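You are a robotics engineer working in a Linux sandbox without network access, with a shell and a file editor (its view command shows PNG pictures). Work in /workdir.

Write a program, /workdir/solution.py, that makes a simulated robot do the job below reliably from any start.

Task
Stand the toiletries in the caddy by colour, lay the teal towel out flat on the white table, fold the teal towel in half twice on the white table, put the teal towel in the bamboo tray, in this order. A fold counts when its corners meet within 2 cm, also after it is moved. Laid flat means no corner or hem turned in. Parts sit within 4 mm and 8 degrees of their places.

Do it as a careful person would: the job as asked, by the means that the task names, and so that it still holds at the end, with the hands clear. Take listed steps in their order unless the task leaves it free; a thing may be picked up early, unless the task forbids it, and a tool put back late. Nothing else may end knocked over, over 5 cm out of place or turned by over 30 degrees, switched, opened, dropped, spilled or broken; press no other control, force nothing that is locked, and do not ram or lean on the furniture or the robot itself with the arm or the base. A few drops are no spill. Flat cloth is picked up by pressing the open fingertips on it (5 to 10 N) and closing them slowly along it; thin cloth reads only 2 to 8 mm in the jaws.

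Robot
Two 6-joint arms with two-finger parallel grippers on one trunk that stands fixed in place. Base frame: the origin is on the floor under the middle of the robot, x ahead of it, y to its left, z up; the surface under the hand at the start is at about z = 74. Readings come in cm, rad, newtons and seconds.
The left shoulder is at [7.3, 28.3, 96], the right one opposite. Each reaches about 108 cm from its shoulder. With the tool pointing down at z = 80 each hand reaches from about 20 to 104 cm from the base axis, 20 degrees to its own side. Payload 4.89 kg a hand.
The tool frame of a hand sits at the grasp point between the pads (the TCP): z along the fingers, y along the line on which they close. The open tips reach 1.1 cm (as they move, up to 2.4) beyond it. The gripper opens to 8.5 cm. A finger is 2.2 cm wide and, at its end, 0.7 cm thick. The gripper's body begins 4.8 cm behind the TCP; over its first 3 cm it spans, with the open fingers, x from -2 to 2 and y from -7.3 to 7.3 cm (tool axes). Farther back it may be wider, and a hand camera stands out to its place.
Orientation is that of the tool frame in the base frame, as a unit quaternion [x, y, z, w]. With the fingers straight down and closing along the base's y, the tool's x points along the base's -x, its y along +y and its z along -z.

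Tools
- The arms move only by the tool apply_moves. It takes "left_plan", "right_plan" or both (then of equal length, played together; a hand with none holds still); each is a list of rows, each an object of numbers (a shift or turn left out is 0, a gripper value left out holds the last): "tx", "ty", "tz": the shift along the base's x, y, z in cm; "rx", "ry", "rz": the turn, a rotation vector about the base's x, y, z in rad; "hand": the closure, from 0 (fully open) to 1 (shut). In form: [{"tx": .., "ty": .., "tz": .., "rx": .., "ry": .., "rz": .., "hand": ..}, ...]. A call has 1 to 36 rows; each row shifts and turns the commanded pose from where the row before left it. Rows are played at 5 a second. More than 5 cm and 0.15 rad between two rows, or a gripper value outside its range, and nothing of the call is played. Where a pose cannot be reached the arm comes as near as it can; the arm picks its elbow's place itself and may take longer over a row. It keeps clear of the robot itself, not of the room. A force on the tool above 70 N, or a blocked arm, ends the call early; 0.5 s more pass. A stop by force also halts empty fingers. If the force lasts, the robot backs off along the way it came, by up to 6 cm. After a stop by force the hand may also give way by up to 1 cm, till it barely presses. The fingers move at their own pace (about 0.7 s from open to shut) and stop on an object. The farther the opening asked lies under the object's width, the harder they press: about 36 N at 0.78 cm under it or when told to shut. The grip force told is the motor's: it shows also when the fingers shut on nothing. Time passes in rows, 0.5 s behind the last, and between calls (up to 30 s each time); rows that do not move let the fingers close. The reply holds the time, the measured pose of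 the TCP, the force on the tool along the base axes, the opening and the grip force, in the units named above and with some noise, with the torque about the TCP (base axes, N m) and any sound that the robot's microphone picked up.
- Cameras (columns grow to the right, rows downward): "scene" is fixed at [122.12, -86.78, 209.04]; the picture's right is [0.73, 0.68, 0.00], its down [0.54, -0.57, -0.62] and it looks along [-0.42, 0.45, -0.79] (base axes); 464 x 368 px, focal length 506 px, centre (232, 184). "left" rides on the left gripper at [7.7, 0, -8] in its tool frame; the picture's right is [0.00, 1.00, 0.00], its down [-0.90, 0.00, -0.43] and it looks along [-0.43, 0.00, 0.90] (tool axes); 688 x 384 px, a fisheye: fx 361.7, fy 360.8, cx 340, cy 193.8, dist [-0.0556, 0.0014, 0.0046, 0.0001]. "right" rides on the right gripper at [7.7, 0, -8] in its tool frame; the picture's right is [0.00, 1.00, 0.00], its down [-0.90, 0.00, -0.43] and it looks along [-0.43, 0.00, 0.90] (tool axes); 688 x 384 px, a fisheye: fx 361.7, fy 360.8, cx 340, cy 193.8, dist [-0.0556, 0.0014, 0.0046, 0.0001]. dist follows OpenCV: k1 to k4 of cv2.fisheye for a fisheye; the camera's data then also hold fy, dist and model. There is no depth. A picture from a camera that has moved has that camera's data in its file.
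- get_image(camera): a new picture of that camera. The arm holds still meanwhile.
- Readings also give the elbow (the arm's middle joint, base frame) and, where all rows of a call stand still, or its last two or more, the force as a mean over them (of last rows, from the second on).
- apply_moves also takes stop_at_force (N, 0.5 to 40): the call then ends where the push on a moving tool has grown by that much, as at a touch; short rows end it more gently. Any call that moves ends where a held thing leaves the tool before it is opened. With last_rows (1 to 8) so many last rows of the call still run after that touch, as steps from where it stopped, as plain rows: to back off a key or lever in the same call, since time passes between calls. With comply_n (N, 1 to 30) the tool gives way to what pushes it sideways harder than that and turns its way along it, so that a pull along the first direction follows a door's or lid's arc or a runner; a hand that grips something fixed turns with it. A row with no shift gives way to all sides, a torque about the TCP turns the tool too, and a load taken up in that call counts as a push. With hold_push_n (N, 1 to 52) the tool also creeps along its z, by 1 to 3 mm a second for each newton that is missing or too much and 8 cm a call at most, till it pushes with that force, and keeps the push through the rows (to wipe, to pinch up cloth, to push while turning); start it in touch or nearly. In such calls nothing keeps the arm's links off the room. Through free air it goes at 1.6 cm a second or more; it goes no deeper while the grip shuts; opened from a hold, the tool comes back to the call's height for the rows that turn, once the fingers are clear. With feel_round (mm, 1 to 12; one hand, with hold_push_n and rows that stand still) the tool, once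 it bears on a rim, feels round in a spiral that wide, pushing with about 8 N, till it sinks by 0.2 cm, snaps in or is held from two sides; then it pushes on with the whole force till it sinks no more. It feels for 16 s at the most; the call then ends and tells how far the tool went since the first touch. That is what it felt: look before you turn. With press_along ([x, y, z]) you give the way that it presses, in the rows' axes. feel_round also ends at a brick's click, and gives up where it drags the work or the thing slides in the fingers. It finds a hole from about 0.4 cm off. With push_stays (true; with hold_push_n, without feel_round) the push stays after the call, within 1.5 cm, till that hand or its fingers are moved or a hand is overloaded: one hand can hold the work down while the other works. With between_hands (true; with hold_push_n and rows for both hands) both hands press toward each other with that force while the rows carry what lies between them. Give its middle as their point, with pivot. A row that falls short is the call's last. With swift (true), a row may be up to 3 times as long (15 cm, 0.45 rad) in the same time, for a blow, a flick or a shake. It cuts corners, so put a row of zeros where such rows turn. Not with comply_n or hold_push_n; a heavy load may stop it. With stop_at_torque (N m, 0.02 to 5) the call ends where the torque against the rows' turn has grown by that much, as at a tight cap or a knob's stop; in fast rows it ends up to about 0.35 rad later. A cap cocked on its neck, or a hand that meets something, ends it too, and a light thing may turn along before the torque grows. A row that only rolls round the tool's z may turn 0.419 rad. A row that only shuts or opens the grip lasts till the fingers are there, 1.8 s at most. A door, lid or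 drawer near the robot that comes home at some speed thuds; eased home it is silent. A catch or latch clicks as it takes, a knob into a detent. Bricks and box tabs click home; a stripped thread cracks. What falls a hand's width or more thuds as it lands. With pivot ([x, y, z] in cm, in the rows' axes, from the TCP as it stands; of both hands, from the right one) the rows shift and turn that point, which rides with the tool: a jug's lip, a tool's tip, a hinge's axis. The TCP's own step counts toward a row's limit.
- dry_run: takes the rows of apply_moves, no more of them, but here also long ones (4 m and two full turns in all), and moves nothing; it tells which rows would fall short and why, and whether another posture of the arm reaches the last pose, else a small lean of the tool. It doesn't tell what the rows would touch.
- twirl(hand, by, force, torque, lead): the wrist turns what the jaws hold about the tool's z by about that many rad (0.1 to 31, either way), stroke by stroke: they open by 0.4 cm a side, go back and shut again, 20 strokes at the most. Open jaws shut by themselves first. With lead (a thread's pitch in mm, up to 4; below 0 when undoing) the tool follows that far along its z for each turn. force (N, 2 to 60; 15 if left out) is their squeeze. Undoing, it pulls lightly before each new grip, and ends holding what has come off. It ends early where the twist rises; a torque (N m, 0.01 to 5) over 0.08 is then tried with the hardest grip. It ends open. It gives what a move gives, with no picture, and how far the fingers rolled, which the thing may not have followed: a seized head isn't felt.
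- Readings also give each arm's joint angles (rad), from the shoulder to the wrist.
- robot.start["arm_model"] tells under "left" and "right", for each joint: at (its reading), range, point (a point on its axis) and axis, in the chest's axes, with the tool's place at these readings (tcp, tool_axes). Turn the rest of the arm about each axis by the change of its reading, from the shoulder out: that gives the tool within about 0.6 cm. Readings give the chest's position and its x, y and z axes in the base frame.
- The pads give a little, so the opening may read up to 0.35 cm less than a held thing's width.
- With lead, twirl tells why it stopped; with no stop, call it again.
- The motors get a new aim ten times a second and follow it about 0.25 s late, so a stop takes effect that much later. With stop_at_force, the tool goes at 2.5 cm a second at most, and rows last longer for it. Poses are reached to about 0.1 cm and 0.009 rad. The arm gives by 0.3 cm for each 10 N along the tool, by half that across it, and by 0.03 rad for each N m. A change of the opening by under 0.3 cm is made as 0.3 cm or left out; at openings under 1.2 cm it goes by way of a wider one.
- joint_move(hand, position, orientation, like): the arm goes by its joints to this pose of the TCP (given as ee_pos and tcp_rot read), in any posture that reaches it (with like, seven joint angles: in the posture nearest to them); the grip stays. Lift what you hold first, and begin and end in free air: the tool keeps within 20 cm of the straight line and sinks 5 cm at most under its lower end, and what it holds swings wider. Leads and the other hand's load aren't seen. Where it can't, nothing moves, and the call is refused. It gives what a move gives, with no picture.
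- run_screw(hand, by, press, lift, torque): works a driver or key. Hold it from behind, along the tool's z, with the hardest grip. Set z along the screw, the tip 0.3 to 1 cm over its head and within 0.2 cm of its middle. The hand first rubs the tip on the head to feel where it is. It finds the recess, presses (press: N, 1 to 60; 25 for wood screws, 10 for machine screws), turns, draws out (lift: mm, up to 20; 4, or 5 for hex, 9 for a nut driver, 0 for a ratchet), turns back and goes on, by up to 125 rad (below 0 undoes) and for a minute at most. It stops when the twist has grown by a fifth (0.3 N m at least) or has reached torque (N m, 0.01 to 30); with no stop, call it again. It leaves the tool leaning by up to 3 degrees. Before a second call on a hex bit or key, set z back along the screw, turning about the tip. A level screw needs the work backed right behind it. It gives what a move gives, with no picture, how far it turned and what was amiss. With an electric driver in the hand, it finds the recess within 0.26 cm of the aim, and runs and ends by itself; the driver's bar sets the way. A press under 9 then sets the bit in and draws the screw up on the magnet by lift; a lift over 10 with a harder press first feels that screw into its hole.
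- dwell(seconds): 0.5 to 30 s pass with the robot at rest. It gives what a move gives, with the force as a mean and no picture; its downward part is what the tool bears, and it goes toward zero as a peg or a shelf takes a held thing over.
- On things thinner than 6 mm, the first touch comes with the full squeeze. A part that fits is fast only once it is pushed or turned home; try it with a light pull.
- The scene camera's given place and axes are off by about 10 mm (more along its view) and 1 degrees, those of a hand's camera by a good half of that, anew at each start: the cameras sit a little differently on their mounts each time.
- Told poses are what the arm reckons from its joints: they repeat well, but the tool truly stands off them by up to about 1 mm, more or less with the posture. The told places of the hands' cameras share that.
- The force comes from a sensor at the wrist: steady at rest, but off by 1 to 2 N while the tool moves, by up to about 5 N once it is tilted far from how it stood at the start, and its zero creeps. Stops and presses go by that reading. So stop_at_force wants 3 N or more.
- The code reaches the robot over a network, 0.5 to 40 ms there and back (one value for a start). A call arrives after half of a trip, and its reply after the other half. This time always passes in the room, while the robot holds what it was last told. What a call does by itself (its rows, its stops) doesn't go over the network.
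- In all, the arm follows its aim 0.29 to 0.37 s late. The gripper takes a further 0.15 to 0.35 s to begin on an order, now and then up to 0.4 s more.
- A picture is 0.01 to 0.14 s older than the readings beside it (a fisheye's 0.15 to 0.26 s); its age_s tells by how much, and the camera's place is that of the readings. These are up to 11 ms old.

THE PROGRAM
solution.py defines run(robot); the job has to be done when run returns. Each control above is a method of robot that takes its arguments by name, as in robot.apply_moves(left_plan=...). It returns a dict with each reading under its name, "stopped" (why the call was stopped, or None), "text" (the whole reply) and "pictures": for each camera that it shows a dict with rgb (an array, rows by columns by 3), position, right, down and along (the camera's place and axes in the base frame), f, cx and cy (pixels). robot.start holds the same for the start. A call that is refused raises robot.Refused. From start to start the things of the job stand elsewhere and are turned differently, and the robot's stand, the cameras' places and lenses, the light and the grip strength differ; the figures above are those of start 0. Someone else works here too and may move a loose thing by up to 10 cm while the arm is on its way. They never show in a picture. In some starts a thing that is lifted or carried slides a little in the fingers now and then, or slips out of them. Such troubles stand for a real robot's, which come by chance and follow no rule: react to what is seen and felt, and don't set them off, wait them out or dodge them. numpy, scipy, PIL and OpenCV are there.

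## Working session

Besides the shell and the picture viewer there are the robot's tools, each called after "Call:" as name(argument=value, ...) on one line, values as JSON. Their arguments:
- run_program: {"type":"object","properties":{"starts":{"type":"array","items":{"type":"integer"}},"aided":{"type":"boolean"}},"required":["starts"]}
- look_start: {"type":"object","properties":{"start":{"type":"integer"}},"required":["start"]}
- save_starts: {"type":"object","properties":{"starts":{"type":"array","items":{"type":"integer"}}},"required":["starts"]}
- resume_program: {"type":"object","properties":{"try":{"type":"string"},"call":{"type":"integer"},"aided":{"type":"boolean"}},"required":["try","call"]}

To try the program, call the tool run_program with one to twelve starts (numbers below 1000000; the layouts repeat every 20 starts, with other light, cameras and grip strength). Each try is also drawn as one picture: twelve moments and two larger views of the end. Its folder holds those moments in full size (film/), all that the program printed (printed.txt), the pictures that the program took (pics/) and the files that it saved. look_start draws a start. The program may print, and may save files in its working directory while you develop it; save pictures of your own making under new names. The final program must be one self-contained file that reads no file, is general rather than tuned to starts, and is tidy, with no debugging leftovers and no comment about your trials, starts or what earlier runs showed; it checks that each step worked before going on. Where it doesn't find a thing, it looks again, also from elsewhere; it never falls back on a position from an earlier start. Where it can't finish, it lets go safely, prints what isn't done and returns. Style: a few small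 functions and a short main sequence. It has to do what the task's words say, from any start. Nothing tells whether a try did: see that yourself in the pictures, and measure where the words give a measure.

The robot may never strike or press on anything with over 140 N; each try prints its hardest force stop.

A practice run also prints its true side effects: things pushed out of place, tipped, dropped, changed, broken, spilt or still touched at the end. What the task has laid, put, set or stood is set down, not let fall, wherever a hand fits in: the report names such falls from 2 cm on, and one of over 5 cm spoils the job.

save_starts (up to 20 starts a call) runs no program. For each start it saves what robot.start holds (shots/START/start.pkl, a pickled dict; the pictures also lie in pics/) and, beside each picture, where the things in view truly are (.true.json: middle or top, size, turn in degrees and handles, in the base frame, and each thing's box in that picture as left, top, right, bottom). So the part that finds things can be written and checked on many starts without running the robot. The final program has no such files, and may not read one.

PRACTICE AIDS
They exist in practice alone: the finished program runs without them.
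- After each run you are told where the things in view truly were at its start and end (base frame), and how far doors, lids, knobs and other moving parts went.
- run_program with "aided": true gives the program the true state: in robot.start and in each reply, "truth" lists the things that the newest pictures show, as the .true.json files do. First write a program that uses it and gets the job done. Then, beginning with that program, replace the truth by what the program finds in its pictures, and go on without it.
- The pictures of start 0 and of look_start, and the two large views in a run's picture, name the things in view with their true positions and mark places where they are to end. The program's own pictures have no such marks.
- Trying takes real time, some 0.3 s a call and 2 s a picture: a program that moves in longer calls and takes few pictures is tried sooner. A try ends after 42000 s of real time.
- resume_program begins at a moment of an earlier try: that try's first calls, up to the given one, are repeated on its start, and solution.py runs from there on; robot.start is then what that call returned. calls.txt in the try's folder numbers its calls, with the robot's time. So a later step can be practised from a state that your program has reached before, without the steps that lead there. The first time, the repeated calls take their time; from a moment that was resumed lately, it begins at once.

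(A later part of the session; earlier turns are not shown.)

```bash
cd /workdir; wc -l src/*.py; cat src/a_core.py src/b_move.py src/c_view.py
```

```text
  207 src/a_core.py
  173 src/b_move.py
  199 src/c_view.py
  186 src/d_find.py
  336 src/e_items.py
  122 src/f_towel.py
  245 src/g_cloth.py
  121 src/h_fold.py
  148 src/i_main.py
 1737 total
"""Stand the toiletries in the caddy, spread the towel, fold it twice and put it in the tray.

Lengths are in cm and angles in rad, in the base frame. A hand's pose is (x, y, z, yaw, pitch, roll):
the point between the shut fingertips, the turn about the vertical, the lean about the line on which
the fingers close, and the slope of that line. The hand's camera is on the side opposite to the yaw's
direction. A positive pitch swings the fingertips toward that side, a positive roll to the yaw's left.
"""
import collections
import contextlib
import itertools

import cv2
import numpy as np
from scipy import ndimage, optimize
from scipy.spatial.transform import Rotation

LEFT, RIGHT = "left", "right"
BOTH = (LEFT, RIGHT)
SIDE = {LEFT: 1, RIGHT: -1}
TIP = 2.4            # the shut fingertips, beyond the TCP
OPEN = 8.5
LOOK_DOWN = 0.44     # the pitch at which a hand's camera looks straight down
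TABLE_Z = 74.0
CRUISE_Z = 91.0      # fingertips at this height pass over all that stands on the table
WALL_GAP = 6.5       # how far the arms may reach past the table's left edge, toward the wall
UP = np.array([0.0, 0.0, 1.0])


class Trouble(Exception):
    """A step that could not be done."""


# ---------------------------------------------------------------- geometry

def unit(angle):
    return np.stack([np.cos(angle), np.sin(angle)], -1)


def heading(v):
    v = np.asarray(v)
    return np.arctan2(v[..., 1], v[..., 0])


def wrap(angle, period=2 * np.pi):
    return (angle + period / 2) % period - period / 2


def norm(v):
    return np.linalg.norm(v, axis=-1)


def lifted(xy, z):
    """Points of the plane, put at height z."""
    xy = np.asarray(xy, float)
    return np.concatenate([xy, np.broadcast_to(np.asarray(z, float)[..., None], xy.shape[:-1] + (1,))], -1)


def turned(xy, angle):
    c, s = np.cos(angle), np.sin(angle)
    return np.asarray(xy, float) @ np.array([[c, s], [-s, c]])


def grid(low, high, cell):
    lines = (np.arange(*line) for line in zip(low, high, np.broadcast_to(cell, 2)))
    return np.stack(np.meshgrid(*lines, indexing="ij"), -1)


def tool_axes(pose):
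    """The tool's x, y and z axes as the columns of a matrix, for one pose or many."""
    pose = np.asarray(pose, float)
    yaw, pitch, roll = pose[..., 3], pose[..., 4:5], pose[..., 5:6]
    back, left = lifted(-unit(yaw), 0), lifted(unit(yaw + np.pi / 2), 0)
    down, closing = np.sin(roll) * left - np.cos(roll) * UP, np.cos(roll) * left + np.sin(roll) * UP
    return np.stack([np.cos(pitch) * back - np.sin(pitch) * down, closing, np.sin(pitch) * back + np.cos(pitch) * down], -1)


def posed(xy, z=0.0, yaw=0.0, pitch=0.0, roll=0.0):
    """One pose or many, or a change of pose, from its parts."""
    return np.stack(np.broadcast_arrays(*np.moveaxis(np.asarray(xy, float), -1, 0), z, yaw, pitch, roll), -1)


def raised(pose, by):
    return pose + posed([0, 0], by)


def at_height(pose, z):
    pose = np.array(pose, float)
    pose[..., 2] = z
    return pose


def sampled(ways, step, turn=0.13):
    """Cut the hands' lines of poses into equally many steps, none longer than step and turn."""
    ways = np.array(ways, float)
    parts = [ways[:, :1]]
    for a, b in zip(ways.swapaxes(0, 1), ways.swapaxes(0, 1)[1:]):
        count = max(norm((b - a)[:, :3]).max() / step, norm((b - a)[:, 3:]).max() / turn)
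        parts.append(np.linspace(a, b, int(np.ceil(count)) + 1, axis=1)[:, 1:])
    return np.concatenate(parts, 1)


# ---------------------------------------------------------------- the robot's shape

def set_back(width):
    """How far the fingertips, at this opening, stay behind where they are when shut."""
    return 1.3 * (width / OPEN) ** 2.5


def hand_balls(width):
    """Balls (x, y, z, radius; tool axes, from the shut fingertips) that fill the hand."""
    half, back = width / 2, set_back(width)
    finger = [(x, half + 0.35, -back - z, 0.45) for x in (-0.7, 0.7) for z in (0.45, 1.6, 2.8)]
    finger += [(0, half + 0.9, -back - 4.2, 1.3), (0, half + 2.0, -back - 5.4, 1.4),
               (0, 0.3 * width + 3.2, -7.8, 1.9), (0, 0.2 * width + 3.6, -10.0, 1.9)]
    body = [(0, 0, -9.2, 2.0), (0, 0, -12.5, 3.9), (0, 0, -16.5, 4.0), (-4.5, 0, -12.3, 2.5), (8.2, 0, -11.6, 2.2)]
    return np.array(finger + [(x, -y, z, r) for x, y, z, r in finger] + body)


def arm_shape(hand, poses, width):
    """For each pose: the balls of hand and forearm, those of upper arm and base, and the reach to spare."""
    poses = np.atleast_2d(np.asarray(poses, float))
    axes, side, upper, fore = tool_axes(poses), SIDE[hand], 42.5, 39.2
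    base, z = np.array([6.0, 42.0 * side, 96.0]), axes[:, :, 2]
    wrist = poses[:, :3] - 26.6 * z
    swing = heading(wrist - base) + side * np.arcsin(np.minimum(13.4 / norm((wrist - base)[:, :2]), 1))
    ahead, across = lifted(unit(swing), 0), lifted(unit(swing + np.pi / 2), 0)
    link = np.cross(z, across)
    link /= norm(link)[:, None] + 1e-9
    knuckle = wrist - 10 * link
    out, rise = ((knuckle - base) * ahead).sum(1), knuckle[:, 2] - base[2]
    span = np.hypot(out, rise)
    slope = np.arctan2(rise, out) + np.arccos(np.clip((upper ** 2 + span ** 2 - fore ** 2) / (2 * upper * span), -1, 1))
    elbow = base + upper * (np.cos(slope)[:, None] * ahead + np.sin(slope)[:, None] * UP)
    twist = np.arctan2((np.cross(-link, axes[:, :, 0]) * -z).sum(1), (-link * axes[:, :, 0]).sum(1))
    twist = poses[:, 3] - swing + wrap(twist - poses[:, 3] + swing)
    spare = np.min([upper + fore - 1.5 - span, span - 14, out - 6, 20 * (2.9 - np.abs(twist)),
                    20 * (0.9 - np.abs((z * across).sum(1)))], 0)
    inward = -side * across
    end = knuckle - 12.7 * inward
    own = hand_balls(width)
    moving = [(wrist + 6 * z, 4.0), (wrist, 4.4), (wrist - 2 * z, 4.4), (wrist - 5 * link, 4.0), (knuckle, 4.4),
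              (knuckle - 2 * link, 4.4), (end + 6 * inward, 4.0), (end - 1.2 * inward, 5.9)]
    moving += [(end + share * (elbow + 0.7 * inward - end), 4.6) for share in (0.18, 0.36, 0.54, 0.72)]
    fixed = [(base + 13.8 * inward + share * (elbow - base), radius)
             for share, radius in ((0, 7.3), (0.2, 5.6), (0.4, 5.4), (0.6, 5.4), (0.8, 5.6), (1, 7.3))]
    fixed += [(elbow + 0.7 * inward, 6.2), (base + 0 * elbow, 7.3), (base - 10 * UP + 0 * elbow, 7.6)]
    moving, fixed = (np.stack([lifted(p, r) for p, r in balls], 1) for balls in (moving, fixed))
    placed = lifted(poses[:, None, :3] + np.einsum("nij,kj->nki", axes, own[:, :3]), own[:, 3])
    return np.concatenate([placed, moving], 1), fixed, spare


def ball_gap(a, b):
    """The least gap between two sets of balls, for each pose."""
    gaps = norm(a[:, :, None, :3] - b[:, None, :, :3]) - a[:, :, None, 3] - b[:, None, :, 3]
    return gaps.min((1, 2))


def arms_gap(left, right, width=OPEN):
    """The gap between the two arms, for each pair of poses."""
    a, b = (np.concatenate(arm_shape(hand, poses, width)[:2], 1) for hand, poses in zip(BOTH, (left, right)))
    coarse = a[0, :, 3] > 1
    return ball_gap(a[:, coarse], b[:, coarse])


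class Room:
    """The table with the wall and fence beside it, and what stands on it as posts: x, y, radius, top."""

    def __init__(self):
        self.low, self.high = np.array([20.0, -70.0]), np.array([90.0, 49.0])
        self.posts, self.items = {}, {}
        self.caddy = self.tray = None

    def ground(self, xy):
        return TRAY_FLOOR if in_box(xy, self.tray, TRAY_SIZE) else TABLE_Z

    def post_gap(self, balls, but=()):
        gaps = np.full(balls.shape[:2], 10.0)
        for posts in (p for name, p in self.posts.items() if name not in but and len(p)):
            reach = np.ptp(posts[:, :2], axis=0) / 2 + posts[:, 2].max() + 10
            near = (np.abs(balls[..., :2] - posts[:, :2].mean(0)) < reach).all(-1)
            near &= balls[..., 2] - balls[..., 3] < posts[:, 3].max() + 5
            aside = norm(balls[near][:, None, :2] - posts[:, :2]) - posts[:, 2]
            above = balls[near][:, None, 2] - posts[:, 3]
            gap = np.hypot(np.maximum(aside, 0), np.maximum(above, 0)) + np.minimum(np.maximum(aside, above), 0)
            gaps[near] = np.minimum(gaps[near], gap.min(1) - balls[near][:, 3])
        return gaps.min(1)

    def free_gap(self, xy):
        """How far these points of the table are from its edges and from all that stands on it."""
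        cells = grid(self.low - 1, self.high + 1.1, 1.0)
        posts = np.vstack(list(self.posts.values()))
        gaps = np.minimum((norm(cells[..., None, :] - posts[:, :2]) - posts[:, 2]).min(-1),
                          np.minimum(cells - self.low, self.high - cells).min(-1))
        return ndimage.map_coordinates(gaps, np.moveaxis(xy - cells[0, 0], -1, 0), order=1, mode="nearest")

    def clearance(self, hand, poses, width=OPEN, but=()):
        """For each pose, how far the arm stays from touching anything or running out of reach."""
        moving, fixed, spare = arm_shape(hand, poses, width)
        every = np.concatenate([moving, fixed], 1)
        x, y, z, r = np.moveaxis(every, -1, 0)
        beam = np.hypot(np.maximum(x - 17, 0), np.maximum(z - 80, 0)) - r
        mast = np.hypot(x - 3, y) - 4 - r
        coarse = moving[:, moving[0, :, 3] > 1]
        gaps = [spare, self.post_gap(moving[:, :-4], but), ball_gap(coarse[:, :-6], fixed) + 1,
                (self.high[1] + WALL_GAP - y - r).min(1), (self.high[0] - 1 - x - r).min(1),
                beam[:, :-2].min(1), mast.min(1), (coarse[..., 2] - coarse[..., 3]).min(1) - TABLE_Z]
        return np.min(gaps, 0)


# ---------------------------------------------------------------- moving the arms

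def closure(width):
    return float(np.clip(1 - width / OPEN, 0, 1))


class Arms:
    """Moves the hands between poses, clear of the room, and takes their pictures."""

    def __init__(self, robot, room):
        self.robot, self.room = robot, room
        self.pose, self.mount = ({hand: np.zeros(6) for hand in BOTH} for _ in range(2))
        self.aim = {}
        self.note(robot.start, BOTH)

    def note(self, reply, hands):
        """Take the hands' poses from a reply; their aim lies deeper by what the arm gives."""
        self.reply = reply
        for hand in hands:
            tcp, axes = np.array(reply[hand + "_ee_pos"]), Rotation.from_quat(reply[hand + "_tcp_rot"]).as_matrix()
            yaw = self.pose[hand][3] + wrap(heading(axes[:, 1]) - np.pi / 2 - self.pose[hand][3])
            self.pose[hand] = np.r_[tcp + TIP * axes[:, 2], yaw, np.arctan2(axes[2, 0], -axes[2, 2]), np.arcsin(axes[2, 1])]
            if hand in self.aim and np.abs(self.aim[hand][1] - axes).max() < 0.02:
                axes = self.aim[hand][1]
            push = self.force(hand)[2]
            self.aim[hand] = tcp - 0.03 * push * (push > 3) * UP, axes

    def force(self, hand):
        return np.array(self.reply[hand + "_force"])

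    def width(self, hand):
        return self.reply[hand + "_gripper_width"]

    def rows(self, hand, path):
        rows, (tcp, axes) = [], self.aim[hand]
        for pose in path:
            new_axes = tool_axes(pose)
            new_tcp = pose[:3] - TIP * new_axes[:, 2]
            change = np.r_[new_tcp - tcp, Rotation.from_matrix(new_axes @ axes.T).as_rotvec()]
            rows.append(dict(zip(("tx", "ty", "tz", "rx", "ry", "rz"), change.tolist())))
            tcp, axes = new_tcp, new_axes
        return rows, (tcp, axes)

    def play(self, paths, widths=(), **options):
        """One call, with a row for each pose of the paths; its first rows ask for these openings."""
        plans = {}
        for hand, path in paths.items():
            plans[hand + "_plan"], self.aim[hand] = self.rows(hand, path)
            self.pose[hand] = path[-1]
            for row, width in zip(plans[hand + "_plan"], widths):
                row["hand"] = closure(width)
        self.note(self.robot.apply_moves(**plans, **options), list(paths))

    def move(self, ways, step=4.2, width=None, persist=True, **options):
        """Take each hand along its line of poses, both in step. Returns why that ended early, if it did.

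        With persist, the hands go on even if what they hold slips out.
        """
        hands = list(ways)
        paths = sampled([np.vstack([self.pose[hand], ways[hand]]) for hand in hands], step)[:, 1:]
        while paths.size:
            count = min(paths.shape[1], 36)
            self.play(dict(zip(hands, paths[:, :count])), [] if width is None else [width], **options)
            now, stopped = np.array([self.pose[hand] for hand in hands])[:, None], self.reply["stopped"]
            apart = norm((paths[:, :count] - now) * [1, 1, 1, 10, 10, 10]).max(0)
            if stopped and persist and "left the tool" in stopped:
                count = apart.argmin()
            elif stopped or apart[-1] > 2.5:
                return stopped or "the arm fell short"
            paths = paths[:, count:]
            if paths.size:
                paths = sampled(np.concatenate([now, paths], 1), step * 1.01)[:, 1:]
        return None

    def grip(self, hands, widths, slide=0 * UP, **options):
        """Step the fingers through these openings, one to a row, sliding by so much for each cm they part."""
        shifts = np.outer(np.diff(widths, prepend=widths[0]), slide).tolist()
        rows = [{"hand": closure(width), "tx": x, "ty": y, "tz": z} for width, (x, y, z) in zip(widths, shifts)]
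        self.note(self.robot.apply_moves(**{hand + "_plan": rows for hand in hands}, **options), hands)

    def clearance(self, ways, width=OPEN, others=None, ends=0):
        """The least gap on the ways of one hand or both: to each other and, but for so many legs at the ends, to the room."""
        both = {**(others or self.pose), **dict(zip(ways, sampled(list(ways.values()), 4.0, 0.25)))}
        paths = sampled([way[ends:len(way) - ends] for way in ways.values()], 4.0, 0.25)
        paths = paths[:, min(ends, paths.shape[1] - 1):]
        return min(arms_gap(both[LEFT], both[RIGHT], width).min() - 0.5,
                   *(self.room.clearance(hand, path, width).min() for hand, path in zip(ways, paths)))

    def reaches(self, ways):
        """Whether the robot itself finds that it can follow these ways."""
        paths = sampled([np.vstack([self.pose[hand], way]) for hand, way in ways.items()], 15, 0.8)[:, 1:37]
        plans = {hand + "_plan": self.rows(hand, path)[0] for hand, path in zip(ways, paths)}
        with contextlib.suppress(self.robot.Refused):
            text = self.robot.dry_run(**plans)["text"]  #D
            if "fall short" in text: log("   dry", text[:200])  #D
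            return "fall short" not in text  #D
            return "fall short" not in self.robot.dry_run(**plans)["text"]
        return False

    def routes(self, goals, floor):
        """Ways to the goals, up to floor, over and down: the straight one, then ever wider detours.

        Where both hands go, one may wait for the other, or get out from under it before it rises.
        """
        chance = np.random.default_rng(0)
        for detour in np.linspace(0, 1, 250) ** 0.3:
            ways = {}
            for hand, goal in goals.items():
                first, last = (at_height(pose, max(pose[2], floor)) for pose in (self.pose[hand], goal))
                if len(goals) > 1 and detour * chance.random() > 0.4:
                    first = self.pose[hand]
                via = first + np.clip(np.c_[[1, 2]] / 3 + detour * chance.normal(0, 0.5), 0, 1) * (last - first)
                hub = chance.normal([50, 24 * SIDE[hand], first[2]], 10)
                via[:, :3] += detour * chance.random() * (hub - via[:, :3])
                via[:, 2] = np.maximum(via[:, 2], min(first[2], last[2]))
                ways[hand] = np.vstack([self.pose[hand], first, via, last, goal])
            yield ways

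    def part(self, width):
        """Shift both hands a little, level, to where the arms have more room."""
        steps = np.r_[7 * unit(np.arange(8) * np.pi / 4), [[0, 0]]]
        options = [{hand: self.pose[hand] + posed([0.3 * step, step]) for hand, step in zip(BOTH, pair)}
                   for pair in itertools.product(steps, repeat=2)]
        options.sort(key=lambda ways: -self.clearance(ways, width))
        if ways := next(filter(self.reaches, options[:6]), None):
            self.move(ways, step=2.0)

    def travel(self, goals, floor=CRUISE_Z, width=None, step=4.2):
        """Take hands to their goals by the first way that is well clear, or else by the clearest."""
        shape = max(width or 0, *(self.width(hand) for hand in goals))
        if len(goals) > 1 and arms_gap(self.pose[LEFT], self.pose[RIGHT], shape)[0] < 1.5:
            self.part(shape)
        straight, narrow = next(self.routes(goals, floor)), []
        at_start, at_goal = (self.clearance({hand: straight[hand][part] for hand in goals}, shape, ends=1) - 0.2
                             for part in ([0, 1, 1], [-2, -2, -1]))
        for ways in self.routes(goals, floor):
            gap = self.clearance(ways, shape, ends=1)
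            if gap > min(max(at_start, 0.3), max(at_goal, -1), 2) and self.reaches(ways):
                break
            narrow += [(-gap, ways)] if gap > -0.5 else []
        else:
            ways = next((ways for _, ways in sorted(narrow, key=lambda way: way[0])[:4] if self.reaches(ways)), None)
        stopped = self.move(ways, step, width) if ways else "there is no clear way for the hands"
        if stopped:
            raise Trouble(stopped)

    def look(self, camera, wait=0.6):
        """A picture, taken once the arms have come to rest."""
        self.reply = self.robot.dwell(seconds=wait)
        picture = self.robot.get_image(camera=camera)["pictures"][camera]
        return View(picture, self.mount.get(camera))

    def inspect(self, hand, point, distance, yaw=0.0, pitch=LOOK_DOWN, floor=CRUISE_Z - 4):
        """A picture of this point, from the clear pose that is most like the one asked for."""
        changes = sorted(itertools.product(np.arange(-3, 3.1, 0.25), (0, -0.2, 0.2, -0.4, 0.4, -0.6), (0, 4, 8)),
                         key=lambda change: np.abs(change) @ [1, 3, 0.15])
        poses = np.array([view_pose(point, distance + more, yaw + turn, pitch + lean) for turn, lean, more in changes])
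        clear = (self.room.clearance(hand, poses) > 1.5) & (poses[:, 2] > floor)
        clear &= arms_gap(*(poses if h == hand else self.pose[h] for h in BOTH)) > 4
        for pose in poses[clear][:20:4]:
            with contextlib.suppress(Trouble):
                self.travel({hand: pose}, floor)
                break
        return self.look(hand)


def view_pose(point, distance, yaw, pitch=LOOK_DOWN):
    """The pose from which a hand's camera has this point a little above the middle of its picture."""
    axes = tool_axes(posed([0, 0], 0, yaw, pitch))
    camera = point - distance * axes @ [-0.33, 0, 0.944]
    return np.r_[camera - axes @ [7.7, 0, -8 - TIP], yaw, pitch, 0]


# ---------------------------------------------------------------- pictures

COLOURS = {  # hue in degrees, its spread, and the saturation at a thing's outline
    "teal": (181, 22, 0.25), "orange": (19, 6.5, 0.42), "purple": (276, 24, 0.24), "yellow": (46, 8.5, 0.36),
    "pink": (340, 20, 0.20), "wood": (29.3, 5, 0.40), "bamboo": (36, 8, 0.20), "blue": (222, 12, 0.5),
}


def ramp(value, middle, width):
    return np.clip((value - middle) / width + 0.5, 0, 1)


class View:
    """A picture, with its colours balanced on the white table and its camera's mount corrected."""

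    def __init__(self, picture, mount=None):
        self.picture = picture
        rgb = cv2.GaussianBlur(picture["rgb"].astype(np.float32), (0, 0), 0.7)
        some = rgb[::4, ::4].reshape(-1, 3)
        grey = some[(np.ptp(some, axis=1) < 0.25 * some.max(1)) & (some.max(1) > 60)]
        white = np.median(grey[grey.sum(1) >= np.median(grey.sum(1))], 0) if len(grey) > 200 else np.float32(150)
        self.rgb = rgb / white
        self.hue, self.saturation, self.value = cv2.split(cv2.cvtColor(self.rgb, cv2.COLOR_RGB2HSV))
        self.clear = self.past_fingers() if "dist" in picture else np.ones_like(self.value)
        self.remount(np.zeros(6) if mount is None else mount)

    def past_fingers(self):
        """1 where the picture shows the room, 0 on the hand's own fingers and the lens's dark rim."""
        dark = (self.value < 0.24) & (self.saturation * self.value < 0.07)
        dark[:215, 45:-45] = False
        dark = cv2.morphologyEx(dark.astype(np.uint8), cv2.MORPH_OPEN, np.ones((3, 3)))
        labels = cv2.connectedComponents(dark)[1]
        own = np.isin(labels, labels[[0, -1]]) & (dark > 0)
        grey = (self.saturation < 0.2) & (self.value < 0.62)
        own |= grey & (cv2.morphologyEx(own.astype(np.uint8), cv2.MORPH_CLOSE, np.ones((1, 25))) > 0)
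        return 1 - cv2.dilate(own.astype(np.float32), np.ones((5, 5)))

    def remount(self, mount):
        """Shift and turn the camera from its told place by mount, given in its own axes."""
        u, _, v = np.linalg.svd([self.picture[name] for name in ("right", "down", "along")])
        self.position = self.picture["position"] + mount[:3] @ u @ v
        self.axes = Rotation.from_rotvec(mount[3:]).as_matrix() @ u @ v

    def bend(self, angle):
        k, a2 = self.picture["dist"], angle * angle
        return 1 + a2 * (k[0] + a2 * (k[1] + a2 * (k[2] + a2 * k[3])))

    def project(self, points):
        p, c = self.picture, (np.asarray(points, float) - self.position) @ self.axes.T
        if "dist" in p:
            aside = np.hypot(c[..., 0], c[..., 1]) + 1e-9
            angle = np.minimum(np.arctan2(aside, c[..., 2]), 1.5)
            scale = angle * self.bend(angle) / aside
        else:
            scale = 1 / np.maximum(c[..., 2], 1)
        return c[..., :2] * scale[..., None] * [p["f"], p.get("fy", p["f"])] + [p["cx"], p["cy"]]

    def on_plane(self, pixels, z):
        """Where the rays of these pixels meet the level plane at height z."""
        p = self.picture
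        c = (np.asarray(pixels, float) - [p["cx"], p["cy"]]) / [p["f"], p.get("fy", p["f"])]
        if "dist" in p:
            angle = aside = norm(c) + 1e-9
            for _ in range(6):
                angle = aside / self.bend(angle)
            rays = lifted(c * (np.sin(angle) / aside)[..., None], np.cos(angle)) @ self.axes
        else:
            rays = lifted(c, 1) @ self.axes
        return self.position + rays * ((z - self.position[2]) / np.minimum(rays[..., 2], -1e-3))[..., None]

    def colour(self, name):
        """How surely each pixel has this colour, from 0 to 1."""
        hue, spread, saturation = COLOURS[name]
        return (ramp(-np.abs(wrap(self.hue - hue, 360)), -spread, spread / 2) * ramp(self.value, 0.09, 0.06)
                * ramp(self.saturation, saturation, saturation))

    def tint(self, name):
        """How much of this colour each pixel holds; unlike colour(), it blends evenly across an edge."""
        return self.saturation * self.value * np.cos(np.radians(self.hue - COLOURS[name][0]))

    def sample(self, image, points):
        """The image's values at a two-dimensional array of points of the room; 0 outside the picture."""
        return pick(image, self.project(points))


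def pick(image, pixels):
    pixels = pixels.astype(np.float32)
    return cv2.remap(image.astype(np.float32), pixels[..., 0], pixels[..., 1], cv2.INTER_LINEAR)


def evidence(views, name, points):
    """From -1 to 1 for each point: whether the views that see it find this colour there."""
    votes = sum(view.sample((2 * view.colour(name) - 1) * view.clear, points) for view in views)
    return votes / np.maximum(sum(view.sample(view.clear, points) for view in views), 1)


def match_edges(view, name, pixels, outward, reach):
    """Where, within reach of these pixels, this colour ends toward outward; and for which that is clear."""
    offsets = np.arange(-reach - 2, reach + 2.1, 0.5)
    lines = pixels[:, None] + offsets[:, None] * outward[:, None]
    inside = np.max([pick(view.colour(name), lines - back * outward[:, None]) for back in (3, 6)], 0) > 0.5
    fall = -ndimage.gaussian_filter1d(pick(view.tint(name), lines), 2, axis=1, order=1)
    rows, peak = np.arange(len(pixels)), (fall * inside)[:, 4:-4].argmax(1) + 4
    a, b, c = (fall[rows, peak + k] for k in (-1, 0, 1))
    found = pixels + outward * (offsets[peak] + 0.25 * (a - c) / np.minimum(a - 2 * b + c, -1e-6))[:, None]
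    free = pick(view.clear, found[:, None] + np.array([-3.0, 3.0])[:, None] * outward[:, None]).min(1) > 0.99
    return found, (b > 0.005) & (b >= np.maximum(a, c)) & inside[rows, peak] & free


def fit(misses, start, first, spread, scale, rounds=5):
    """Least squares on misses in pixels that discounts those beyond scale and keeps within about spread of first."""
    x = np.array(start, float)
    for _ in range(rounds):
        miss = misses(x)
        slopes = np.stack([misses(x + 0.01 * step) - miss for step in np.diag(spread)], 1) / 0.01
        weighted = slopes.T / (1 + (miss / scale) ** 2) / 4
        x -= spread * np.linalg.solve(weighted @ slopes + np.eye(len(x)), weighted @ miss + (x - first) / spread)
    return x


def on_table(room, xy, margin=0.0):
    return ((xy[..., :2] > room.low + margin) & (xy[..., :2] < room.high - margin)).all(-1)


def in_box(xy, frame, size):
    """Which points lie in the rectangle of this size whose middle and direction are frame."""
    return (np.abs(turned(xy[..., :2] - frame[:2], -frame[2])) < np.asarray(size)[:2] / 2).all(-1)


def box_posts(frame, size, top, radius):
    """Posts that fill a box on the table."""
    along, across = (np.linspace(radius - s / 2, s / 2 - radius, int(s / radius)) for s in size[:2])
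    xy = frame[:2] + turned(list(itertools.product(along, across)), frame[2])
    return lifted(lifted(xy, radius * 1.15), top)


def find_shape(room, views, name, z, pattern, angles, cell=0.4, reach=20):
    """Middle and direction at which a coloured shape, given as pattern(xy) from -1 to 1, fits best."""
    points = grid(room.low - reach, room.high + reach, cell)
    seen = evidence(views, name, lifted(points, z)) * on_table(room, points, -1)
    local, best = grid([-reach] * 2, [reach + cell / 2] * 2, cell), (0, np.zeros(3))
    for angle in angles:
        shape = pattern(turned(local, -angle)).astype(np.float32)
        scores = cv2.matchTemplate(seen.astype(np.float32), shape, cv2.TM_CCORR) / np.abs(shape).sum()
        index = np.unravel_index(scores.argmax(), scores.shape)
        if scores[index] > best[0]:
            best = scores[index], np.r_[room.low + cell * np.array(index), angle]
    return best


# ---------------------------------------------------------------- the table and the tray

TABLE_SIZE = np.array([68.0, 118.0])
TRAY_SIZE, TRAY_FLOOR, TRAY_RIM = (29.0, 22.0), TABLE_Z + 0.5, TABLE_Z + 2.4


def find_table(room, views, cell=0.5):
    """Set the table's place from the four straight edges where white ends."""
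    low, (depth, length) = np.array([10.0, -90.0]), (TABLE_SIZE / cell).astype(int)
    points = lifted(grid(low, [125, 90], cell), TABLE_Z)
    steps = counts = 0
    for view in views:
        seen = cv2.erode(view.sample(view.clear, points), np.ones((7, 7))) > 0.99
        white = ndimage.gaussian_filter(view.sample(view.rgb.min(2), points), 1)
        steps, counts = steps + np.clip(np.gradient(white), -0.03, 0.03) * seen, counts + seen
    ahead, aside = (ndimage.gaussian_filter(step / np.maximum(counts, 1), 1.5) for step in steps)
    ahead, aside = (ahead[:-depth] - ahead[depth:]).cumsum(1), (aside[:, :-length] - aside[:, length:]).cumsum(0)
    scores = ahead[:, length:] - ahead[:, :-length] + aside[depth:] - aside[:-depth]
    room.low = low + cell * np.array(np.unravel_index(scores.argmax(), scores.shape))
    room.high = room.low + TABLE_SIZE


def find_tray(room, views):
    """The tray's middle and direction, or None."""
    def pattern(xy):
        inside, near = (in_box(xy, np.zeros(3), np.add(TRAY_SIZE, by)) for by in (0, 5))
        return 2.0 * inside - near - 0.8 * in_box(xy, np.zeros(3), np.subtract(TRAY_SIZE, 6))

    score, frame = find_shape(room, views, "bamboo", TRAY_RIM, pattern, np.radians(np.arange(-90, 90, 3)), reach=22)
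    if score < 0.4:
        return None
    room.posts["tray"] = tray_posts(frame)
    return frame


def tray_posts(frame):
    """Thin posts along the tray's rim, and low ones that mark its floor as taken."""
    ends = np.array([[1, 1], [-1, 1], [-1, -1], [1, -1]]) * np.subtract(TRAY_SIZE, 0.8) / 2
    rim = frame[:2] + turned(np.linspace(ends, np.roll(ends, 1, 0), 18, endpoint=False).reshape(-1, 2), frame[2])
    return np.vstack([lifted(lifted(rim, 0.7), TRAY_RIM), box_posts(frame, TRAY_SIZE, TABLE_Z - 2, 3.0)])


def find_vase(room, views):
    points = grid(room.low, room.high, 0.5)
    blue = ndimage.gaussian_filter(evidence(views, "blue", lifted(points, TABLE_Z + 6)) + 1, 6) / 2
    if blue.max() > 0.4:
        room.posts["vase"] = np.array([[*points[np.unravel_index(blue.argmax(), blue.shape)], 7.0, TABLE_Z + 15.5]])
```

```bash
cd /workdir; cat src/d_find.py
```

```text
# ---------------------------------------------------------------- finding the caddy

CADDY_SIZE, CADDY_TOP, CADDY_FLOOR = (25.6, 7.2), TABLE_Z + 3.6, TABLE_Z + 0.8
SOAP = "pink"
SIZES = {SOAP: (2.2, 4.8, 6.6), "yellow": (2.8, 2.8, 8.4), "purple": (3.0, 3.0, 8.8),
         "orange": (3.2, 3.2, 9.2), "teal": (3.6, 3.6, 10.0)}
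PLACES = {SOAP: 10.0, "yellow": 5.0, "purple": 0.0, "orange": -5.0, "teal": -10.0}  # along the caddy
HOLES = [(PLACES[name], size[0] + 0.2) for name, size in SIZES.items() if name != SOAP]
SLOT = (2.4, 5.0)


def caddy_pattern(xy):
    holes = in_box(xy, np.array([PLACES[SOAP], 0, 0]), SLOT)
    for place, width in HOLES:
        holes |= norm(xy - [place, 0]) < width / 2
    return 2.0 * (in_box(xy, np.zeros(3), CADDY_SIZE) & ~holes) - in_box(xy, np.zeros(3), np.add(CADDY_SIZE, 2))


def caddy_edges():
    """Points on the edges of the caddy's top, in its own axes, and the directions that lead off the wood."""
    ring = unit(np.arange(24) * np.pi / 12)
    edges = [np.c_[[place, 0] + ring * width / 2, -ring] for place, width in HOLES]
    for middle, size, sense in (((0, 0), CADDY_SIZE, 1), ((PLACES[SOAP], 0), SLOT, -1)):
        for normal in unit(np.arange(4) * np.pi / 2).round():
            length = np.abs(normal[::-1]) @ size
            along = np.linspace(0.4 - length / 2, length / 2 - 0.4, int(2 * length ** 0.8))[:, None] * normal[::-1]
            edges.append(np.c_[middle + normal * size / 2 + along, np.tile(sense * normal, (len(along), 1))])
    return np.split(np.vstack(edges), 2, axis=1)


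def on_caddy(frame, xy, z=CADDY_TOP):
    return lifted(frame[:2] + turned(xy, frame[2]), z)


def match_caddy(view, frame, reach):
    """The caddy's edge points that the view shows, the pixels where they are, and the edges' normals there."""
    points, normals = caddy_edges()
    pixels, off, along = (view.project(on_caddy(frame, points + 0.01 * step))
                          for step in (0, normals, turned(normals, np.pi / 2)))
    outward = turned(along - pixels, np.pi / 2) / norm(along - pixels)[:, None]
    outward *= np.sign((outward * (off - pixels)).sum(1))[:, None]
    found, good = match_edges(view, "wood", pixels, outward, reach)
    return points[good], found[good], outward[good]


def fit_caddy(views, frame, mount=None, reaches=(10, 4, 2)):
    """Fit the caddy's place, and the camera's mount if one is given, to the edges in the views.

    Returns the place, the mount, and for each view the number of edge points that fit.
    """
    def misses(x):
        if mount is not None:
            for view in views:
                view.remount(x[3:])
        return [((view.project(on_caddy(x[:3], points)) - found) * outward).sum(1)
                for view, (points, found, outward) in zip(views, matches)]

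    x = first = np.r_[frame, [] if mount is None else mount]
    spread = np.array([3, 3, 0.3, 0.5, 0.5, 0.5, 0.01, 0.01, 0.01])[:len(x)]
    for reach in reaches:
        matches = [match_caddy(view, x[:3], reach) for view in views]
        x = fit(lambda x: np.concatenate(misses(x)), x, first, spread, reach / 4)
    return x[:3], x[3:], [(np.abs(m) < 1.5).sum() for m in misses(x)]


def find_caddy(room, views):
    """The caddy's middle and the direction of its slot, roughly, or None."""
    score, frame = find_shape(room, views, "wood", CADDY_TOP, caddy_pattern, np.radians(np.arange(0, 360, 4)), reach=16)
    return frame if score > 0.25 else None


# ---------------------------------------------------------------- finding the toiletries

class Item:
    """A toiletry, named by its colour, with the middle of its foot and its own axes as columns."""

    seated = False

    def __init__(self, name, foot, axes):
        self.name, self.foot, self.axes, self.size = name, np.asarray(foot, float), axes, np.array(SIZES[name])

    def at(self, points):
        return self.foot + np.asarray(points) @ self.axes.T

    def middle(self):
        return self.at([0, 0, self.size[2] / 2])

    def stands(self):
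        return self.axes[2, 2] > 0.9

    def corners(self):
        """Points that span its coloured part, in its own axes."""
        width, _, height = self.size
        if self.name == SOAP:
            return np.array(list(itertools.product((-0.5, 0.5), (-0.5, 0.5), (0, 1)))) * self.size
        rings = ((width / 2, 0), (width / 2, 0.68 * height), (1.0, 0.82 * height))
        return np.vstack([lifted(radius * unit(np.arange(32) * np.pi / 16), z) for radius, z in rings])

    def shifted(self, x):
        """The item moved over the table by x and y, and turned about its middle."""
        turn = Rotation.from_euler("z", x[2]).as_matrix()
        return Item(self.name, self.middle() + lifted(x[:2], 0) + turn @ (self.foot - self.middle()), turn @ self.axes)

    def posts(self):
        long = max((0, 1), key=lambda k: self.size[k]) if self.stands() else 2
        radius, top = self.size[0] / 2, self.at(self.corners())[:, 2].max()
        reach = max(self.size[long] / 2 - radius, 0) * self.axes[:2, long]
        xy = self.middle()[:2] + np.outer((-1, 0, 1), reach)
        if self.stands():
            return lifted(lifted(xy, radius * (1.3 if self.name == SOAP else 1)), self.at([0, 0, self.size[2]])[2])
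        return lifted(lifted(xy, self.size[1] * 0.6), top)


def outline(view, item):
    """Points on the item's outline in the view: in its own axes, their pixels, and the outward normals."""
    corners = item.corners()
    seen = (item.at(corners) - view.position) @ view.axes.T
    hull = cv2.convexHull(np.float32(seen[:, :2] / np.maximum(seen[:, 2:], 1)), returnPoints=False)[:, 0]
    ring = corners[np.r_[hull, hull[0]]]
    run = np.r_[0, norm(np.diff(view.project(item.at(ring)), axis=0)).cumsum()]
    points = np.stack([np.interp(np.linspace(0, run[-1], 90, endpoint=False), run, c) for c in ring.T], 1)
    pixels = view.project(item.at(points))
    outward = turned(np.roll(pixels, -1, 0) - np.roll(pixels, 1, 0), -np.pi / 2)
    return points, pixels, outward / (norm(outward)[:, None] + 1e-9)


def fit_item(views, item, reaches=(14, 8, 4, 2)):
    """Fit a resting item to its outlines. Returns it and how well it explains the views, from 0 to 1."""
    def misses(x):
        return np.concatenate([((view.project(item.shifted(x).at(points)) - found) * outward).sum(1)
                               for view, points, found, outward in matches])

    x, spread = np.zeros(3), np.array([3, 3, 0.5 if item.name == SOAP or not item.stands() else 0.001])
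    for reach in reaches:
        matches, spill = [], []
        for view in views:
            points, pixels, outward = outline(view, item.shifted(x))
            found, good = match_edges(view, item.name, pixels, outward, reach)
            matches.append((view, points[good], found[good], outward[good]))
            spill.append(pick(view.colour(item.name), (pixels + 4 * outward)[None]))
        x = fit(misses, x, 0, spread, reach / 3, 3)
    return item.shifted(x), (np.abs(misses(x)) < 1.6).sum() / np.size(spill) - np.mean(spill)


def resting_guesses(view, name, pixels):
    """The ways in which an item might stand or lie so as to show in these pixels."""
    width, depth, height = SIZES[name]
    xy = view.on_plane(pixels.mean(0), TABLE_Z + (0.5 if name == SOAP else 0.42) * height)[:2]
    for yaw in np.arange(6 if name == SOAP else 1) * np.pi / 6:
        yield Item(name, [*xy, TABLE_Z], Rotation.from_euler("z", yaw).as_matrix())
    for roll, thick in ((0, width), (np.pi / 2, depth))[:2 if name == SOAP else 1]:
        flat = view.on_plane(pixels, TABLE_Z + thick / 2)
        long = np.linalg.eigh(np.cov(flat[:, :2].T))[1][:, 1]
        vivid = np.cov(flat[:, :2] @ long, view.saturation[tuple(pixels[:, ::-1].astype(int).T)])[0, 1]
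        for sense in (np.sign(vivid),) if name == SOAP else (1, -1):  # the soap is pale toward its foot
            axes = Rotation.from_euler("zyz", [roll, np.pi / 2, heading(sense * long)]).as_matrix()
            yield Item(name, flat.mean(0) - (0.5 if name == SOAP else 0.38) * height * axes[:, 2], axes)


def find_item(room, view, name):
    """The toiletry of this colour on the table as the view shows it, or None, and how well it fits."""
    mask = (view.colour(name) * view.clear > 0.5).astype(np.uint8)
    mask = cv2.morphologyEx(cv2.morphologyEx(mask, cv2.MORPH_OPEN, np.ones((3, 3))), cv2.MORPH_CLOSE, np.ones((9, 9)))
    count, labels, stats, middles = cv2.connectedComponentsWithStats(mask)
    spots = view.on_plane(middles, TABLE_Z + 3)
    areas = stats[:, 4] * (norm(spots - view.position) / view.picture["f"]) ** 2
    likely = on_table(room, spots, -1) & (areas > 3) & (areas < 70) & ~in_box(spots, room.caddy, CADDY_SIZE)
    best = None, 0.3
    for label in [k for k in np.argsort(-areas) if k and likely[k]][:3]:
        for guess in resting_guesses(view, name, np.argwhere(labels == label)[:, ::-1].astype(float)):
            item, score = fit_item([view], guess)
            score -= 0.0 if item.stands() else 0.08
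            if score > best[1] and not in_box(item.middle(), room.caddy, np.add(CADDY_SIZE, 1)):
                best = item, score
    return best


def right_way_round(views, bottle):
    """The lying bottle as it is or end for end, whichever fits better and has a brighter place for its white cap."""
    cap = np.outer((0.88, 0.92, 0.96), [0, 0, bottle.size[2]])[None]
    other = Item(bottle.name, bottle.at([0, 0, 0.8 * bottle.size[2]]), bottle.axes * [1, -1, -1])
    items, scores = zip(*(fit_item(views, guess) for guess in (bottle, other)))
    bright = [np.mean([view.sample(view.rgb.min(2), item.at(cap) + 0.7 * UP) for view in views]) for item in items]
    return items[np.argmax(np.add(scores, np.multiply(0.4, bright)))]
```

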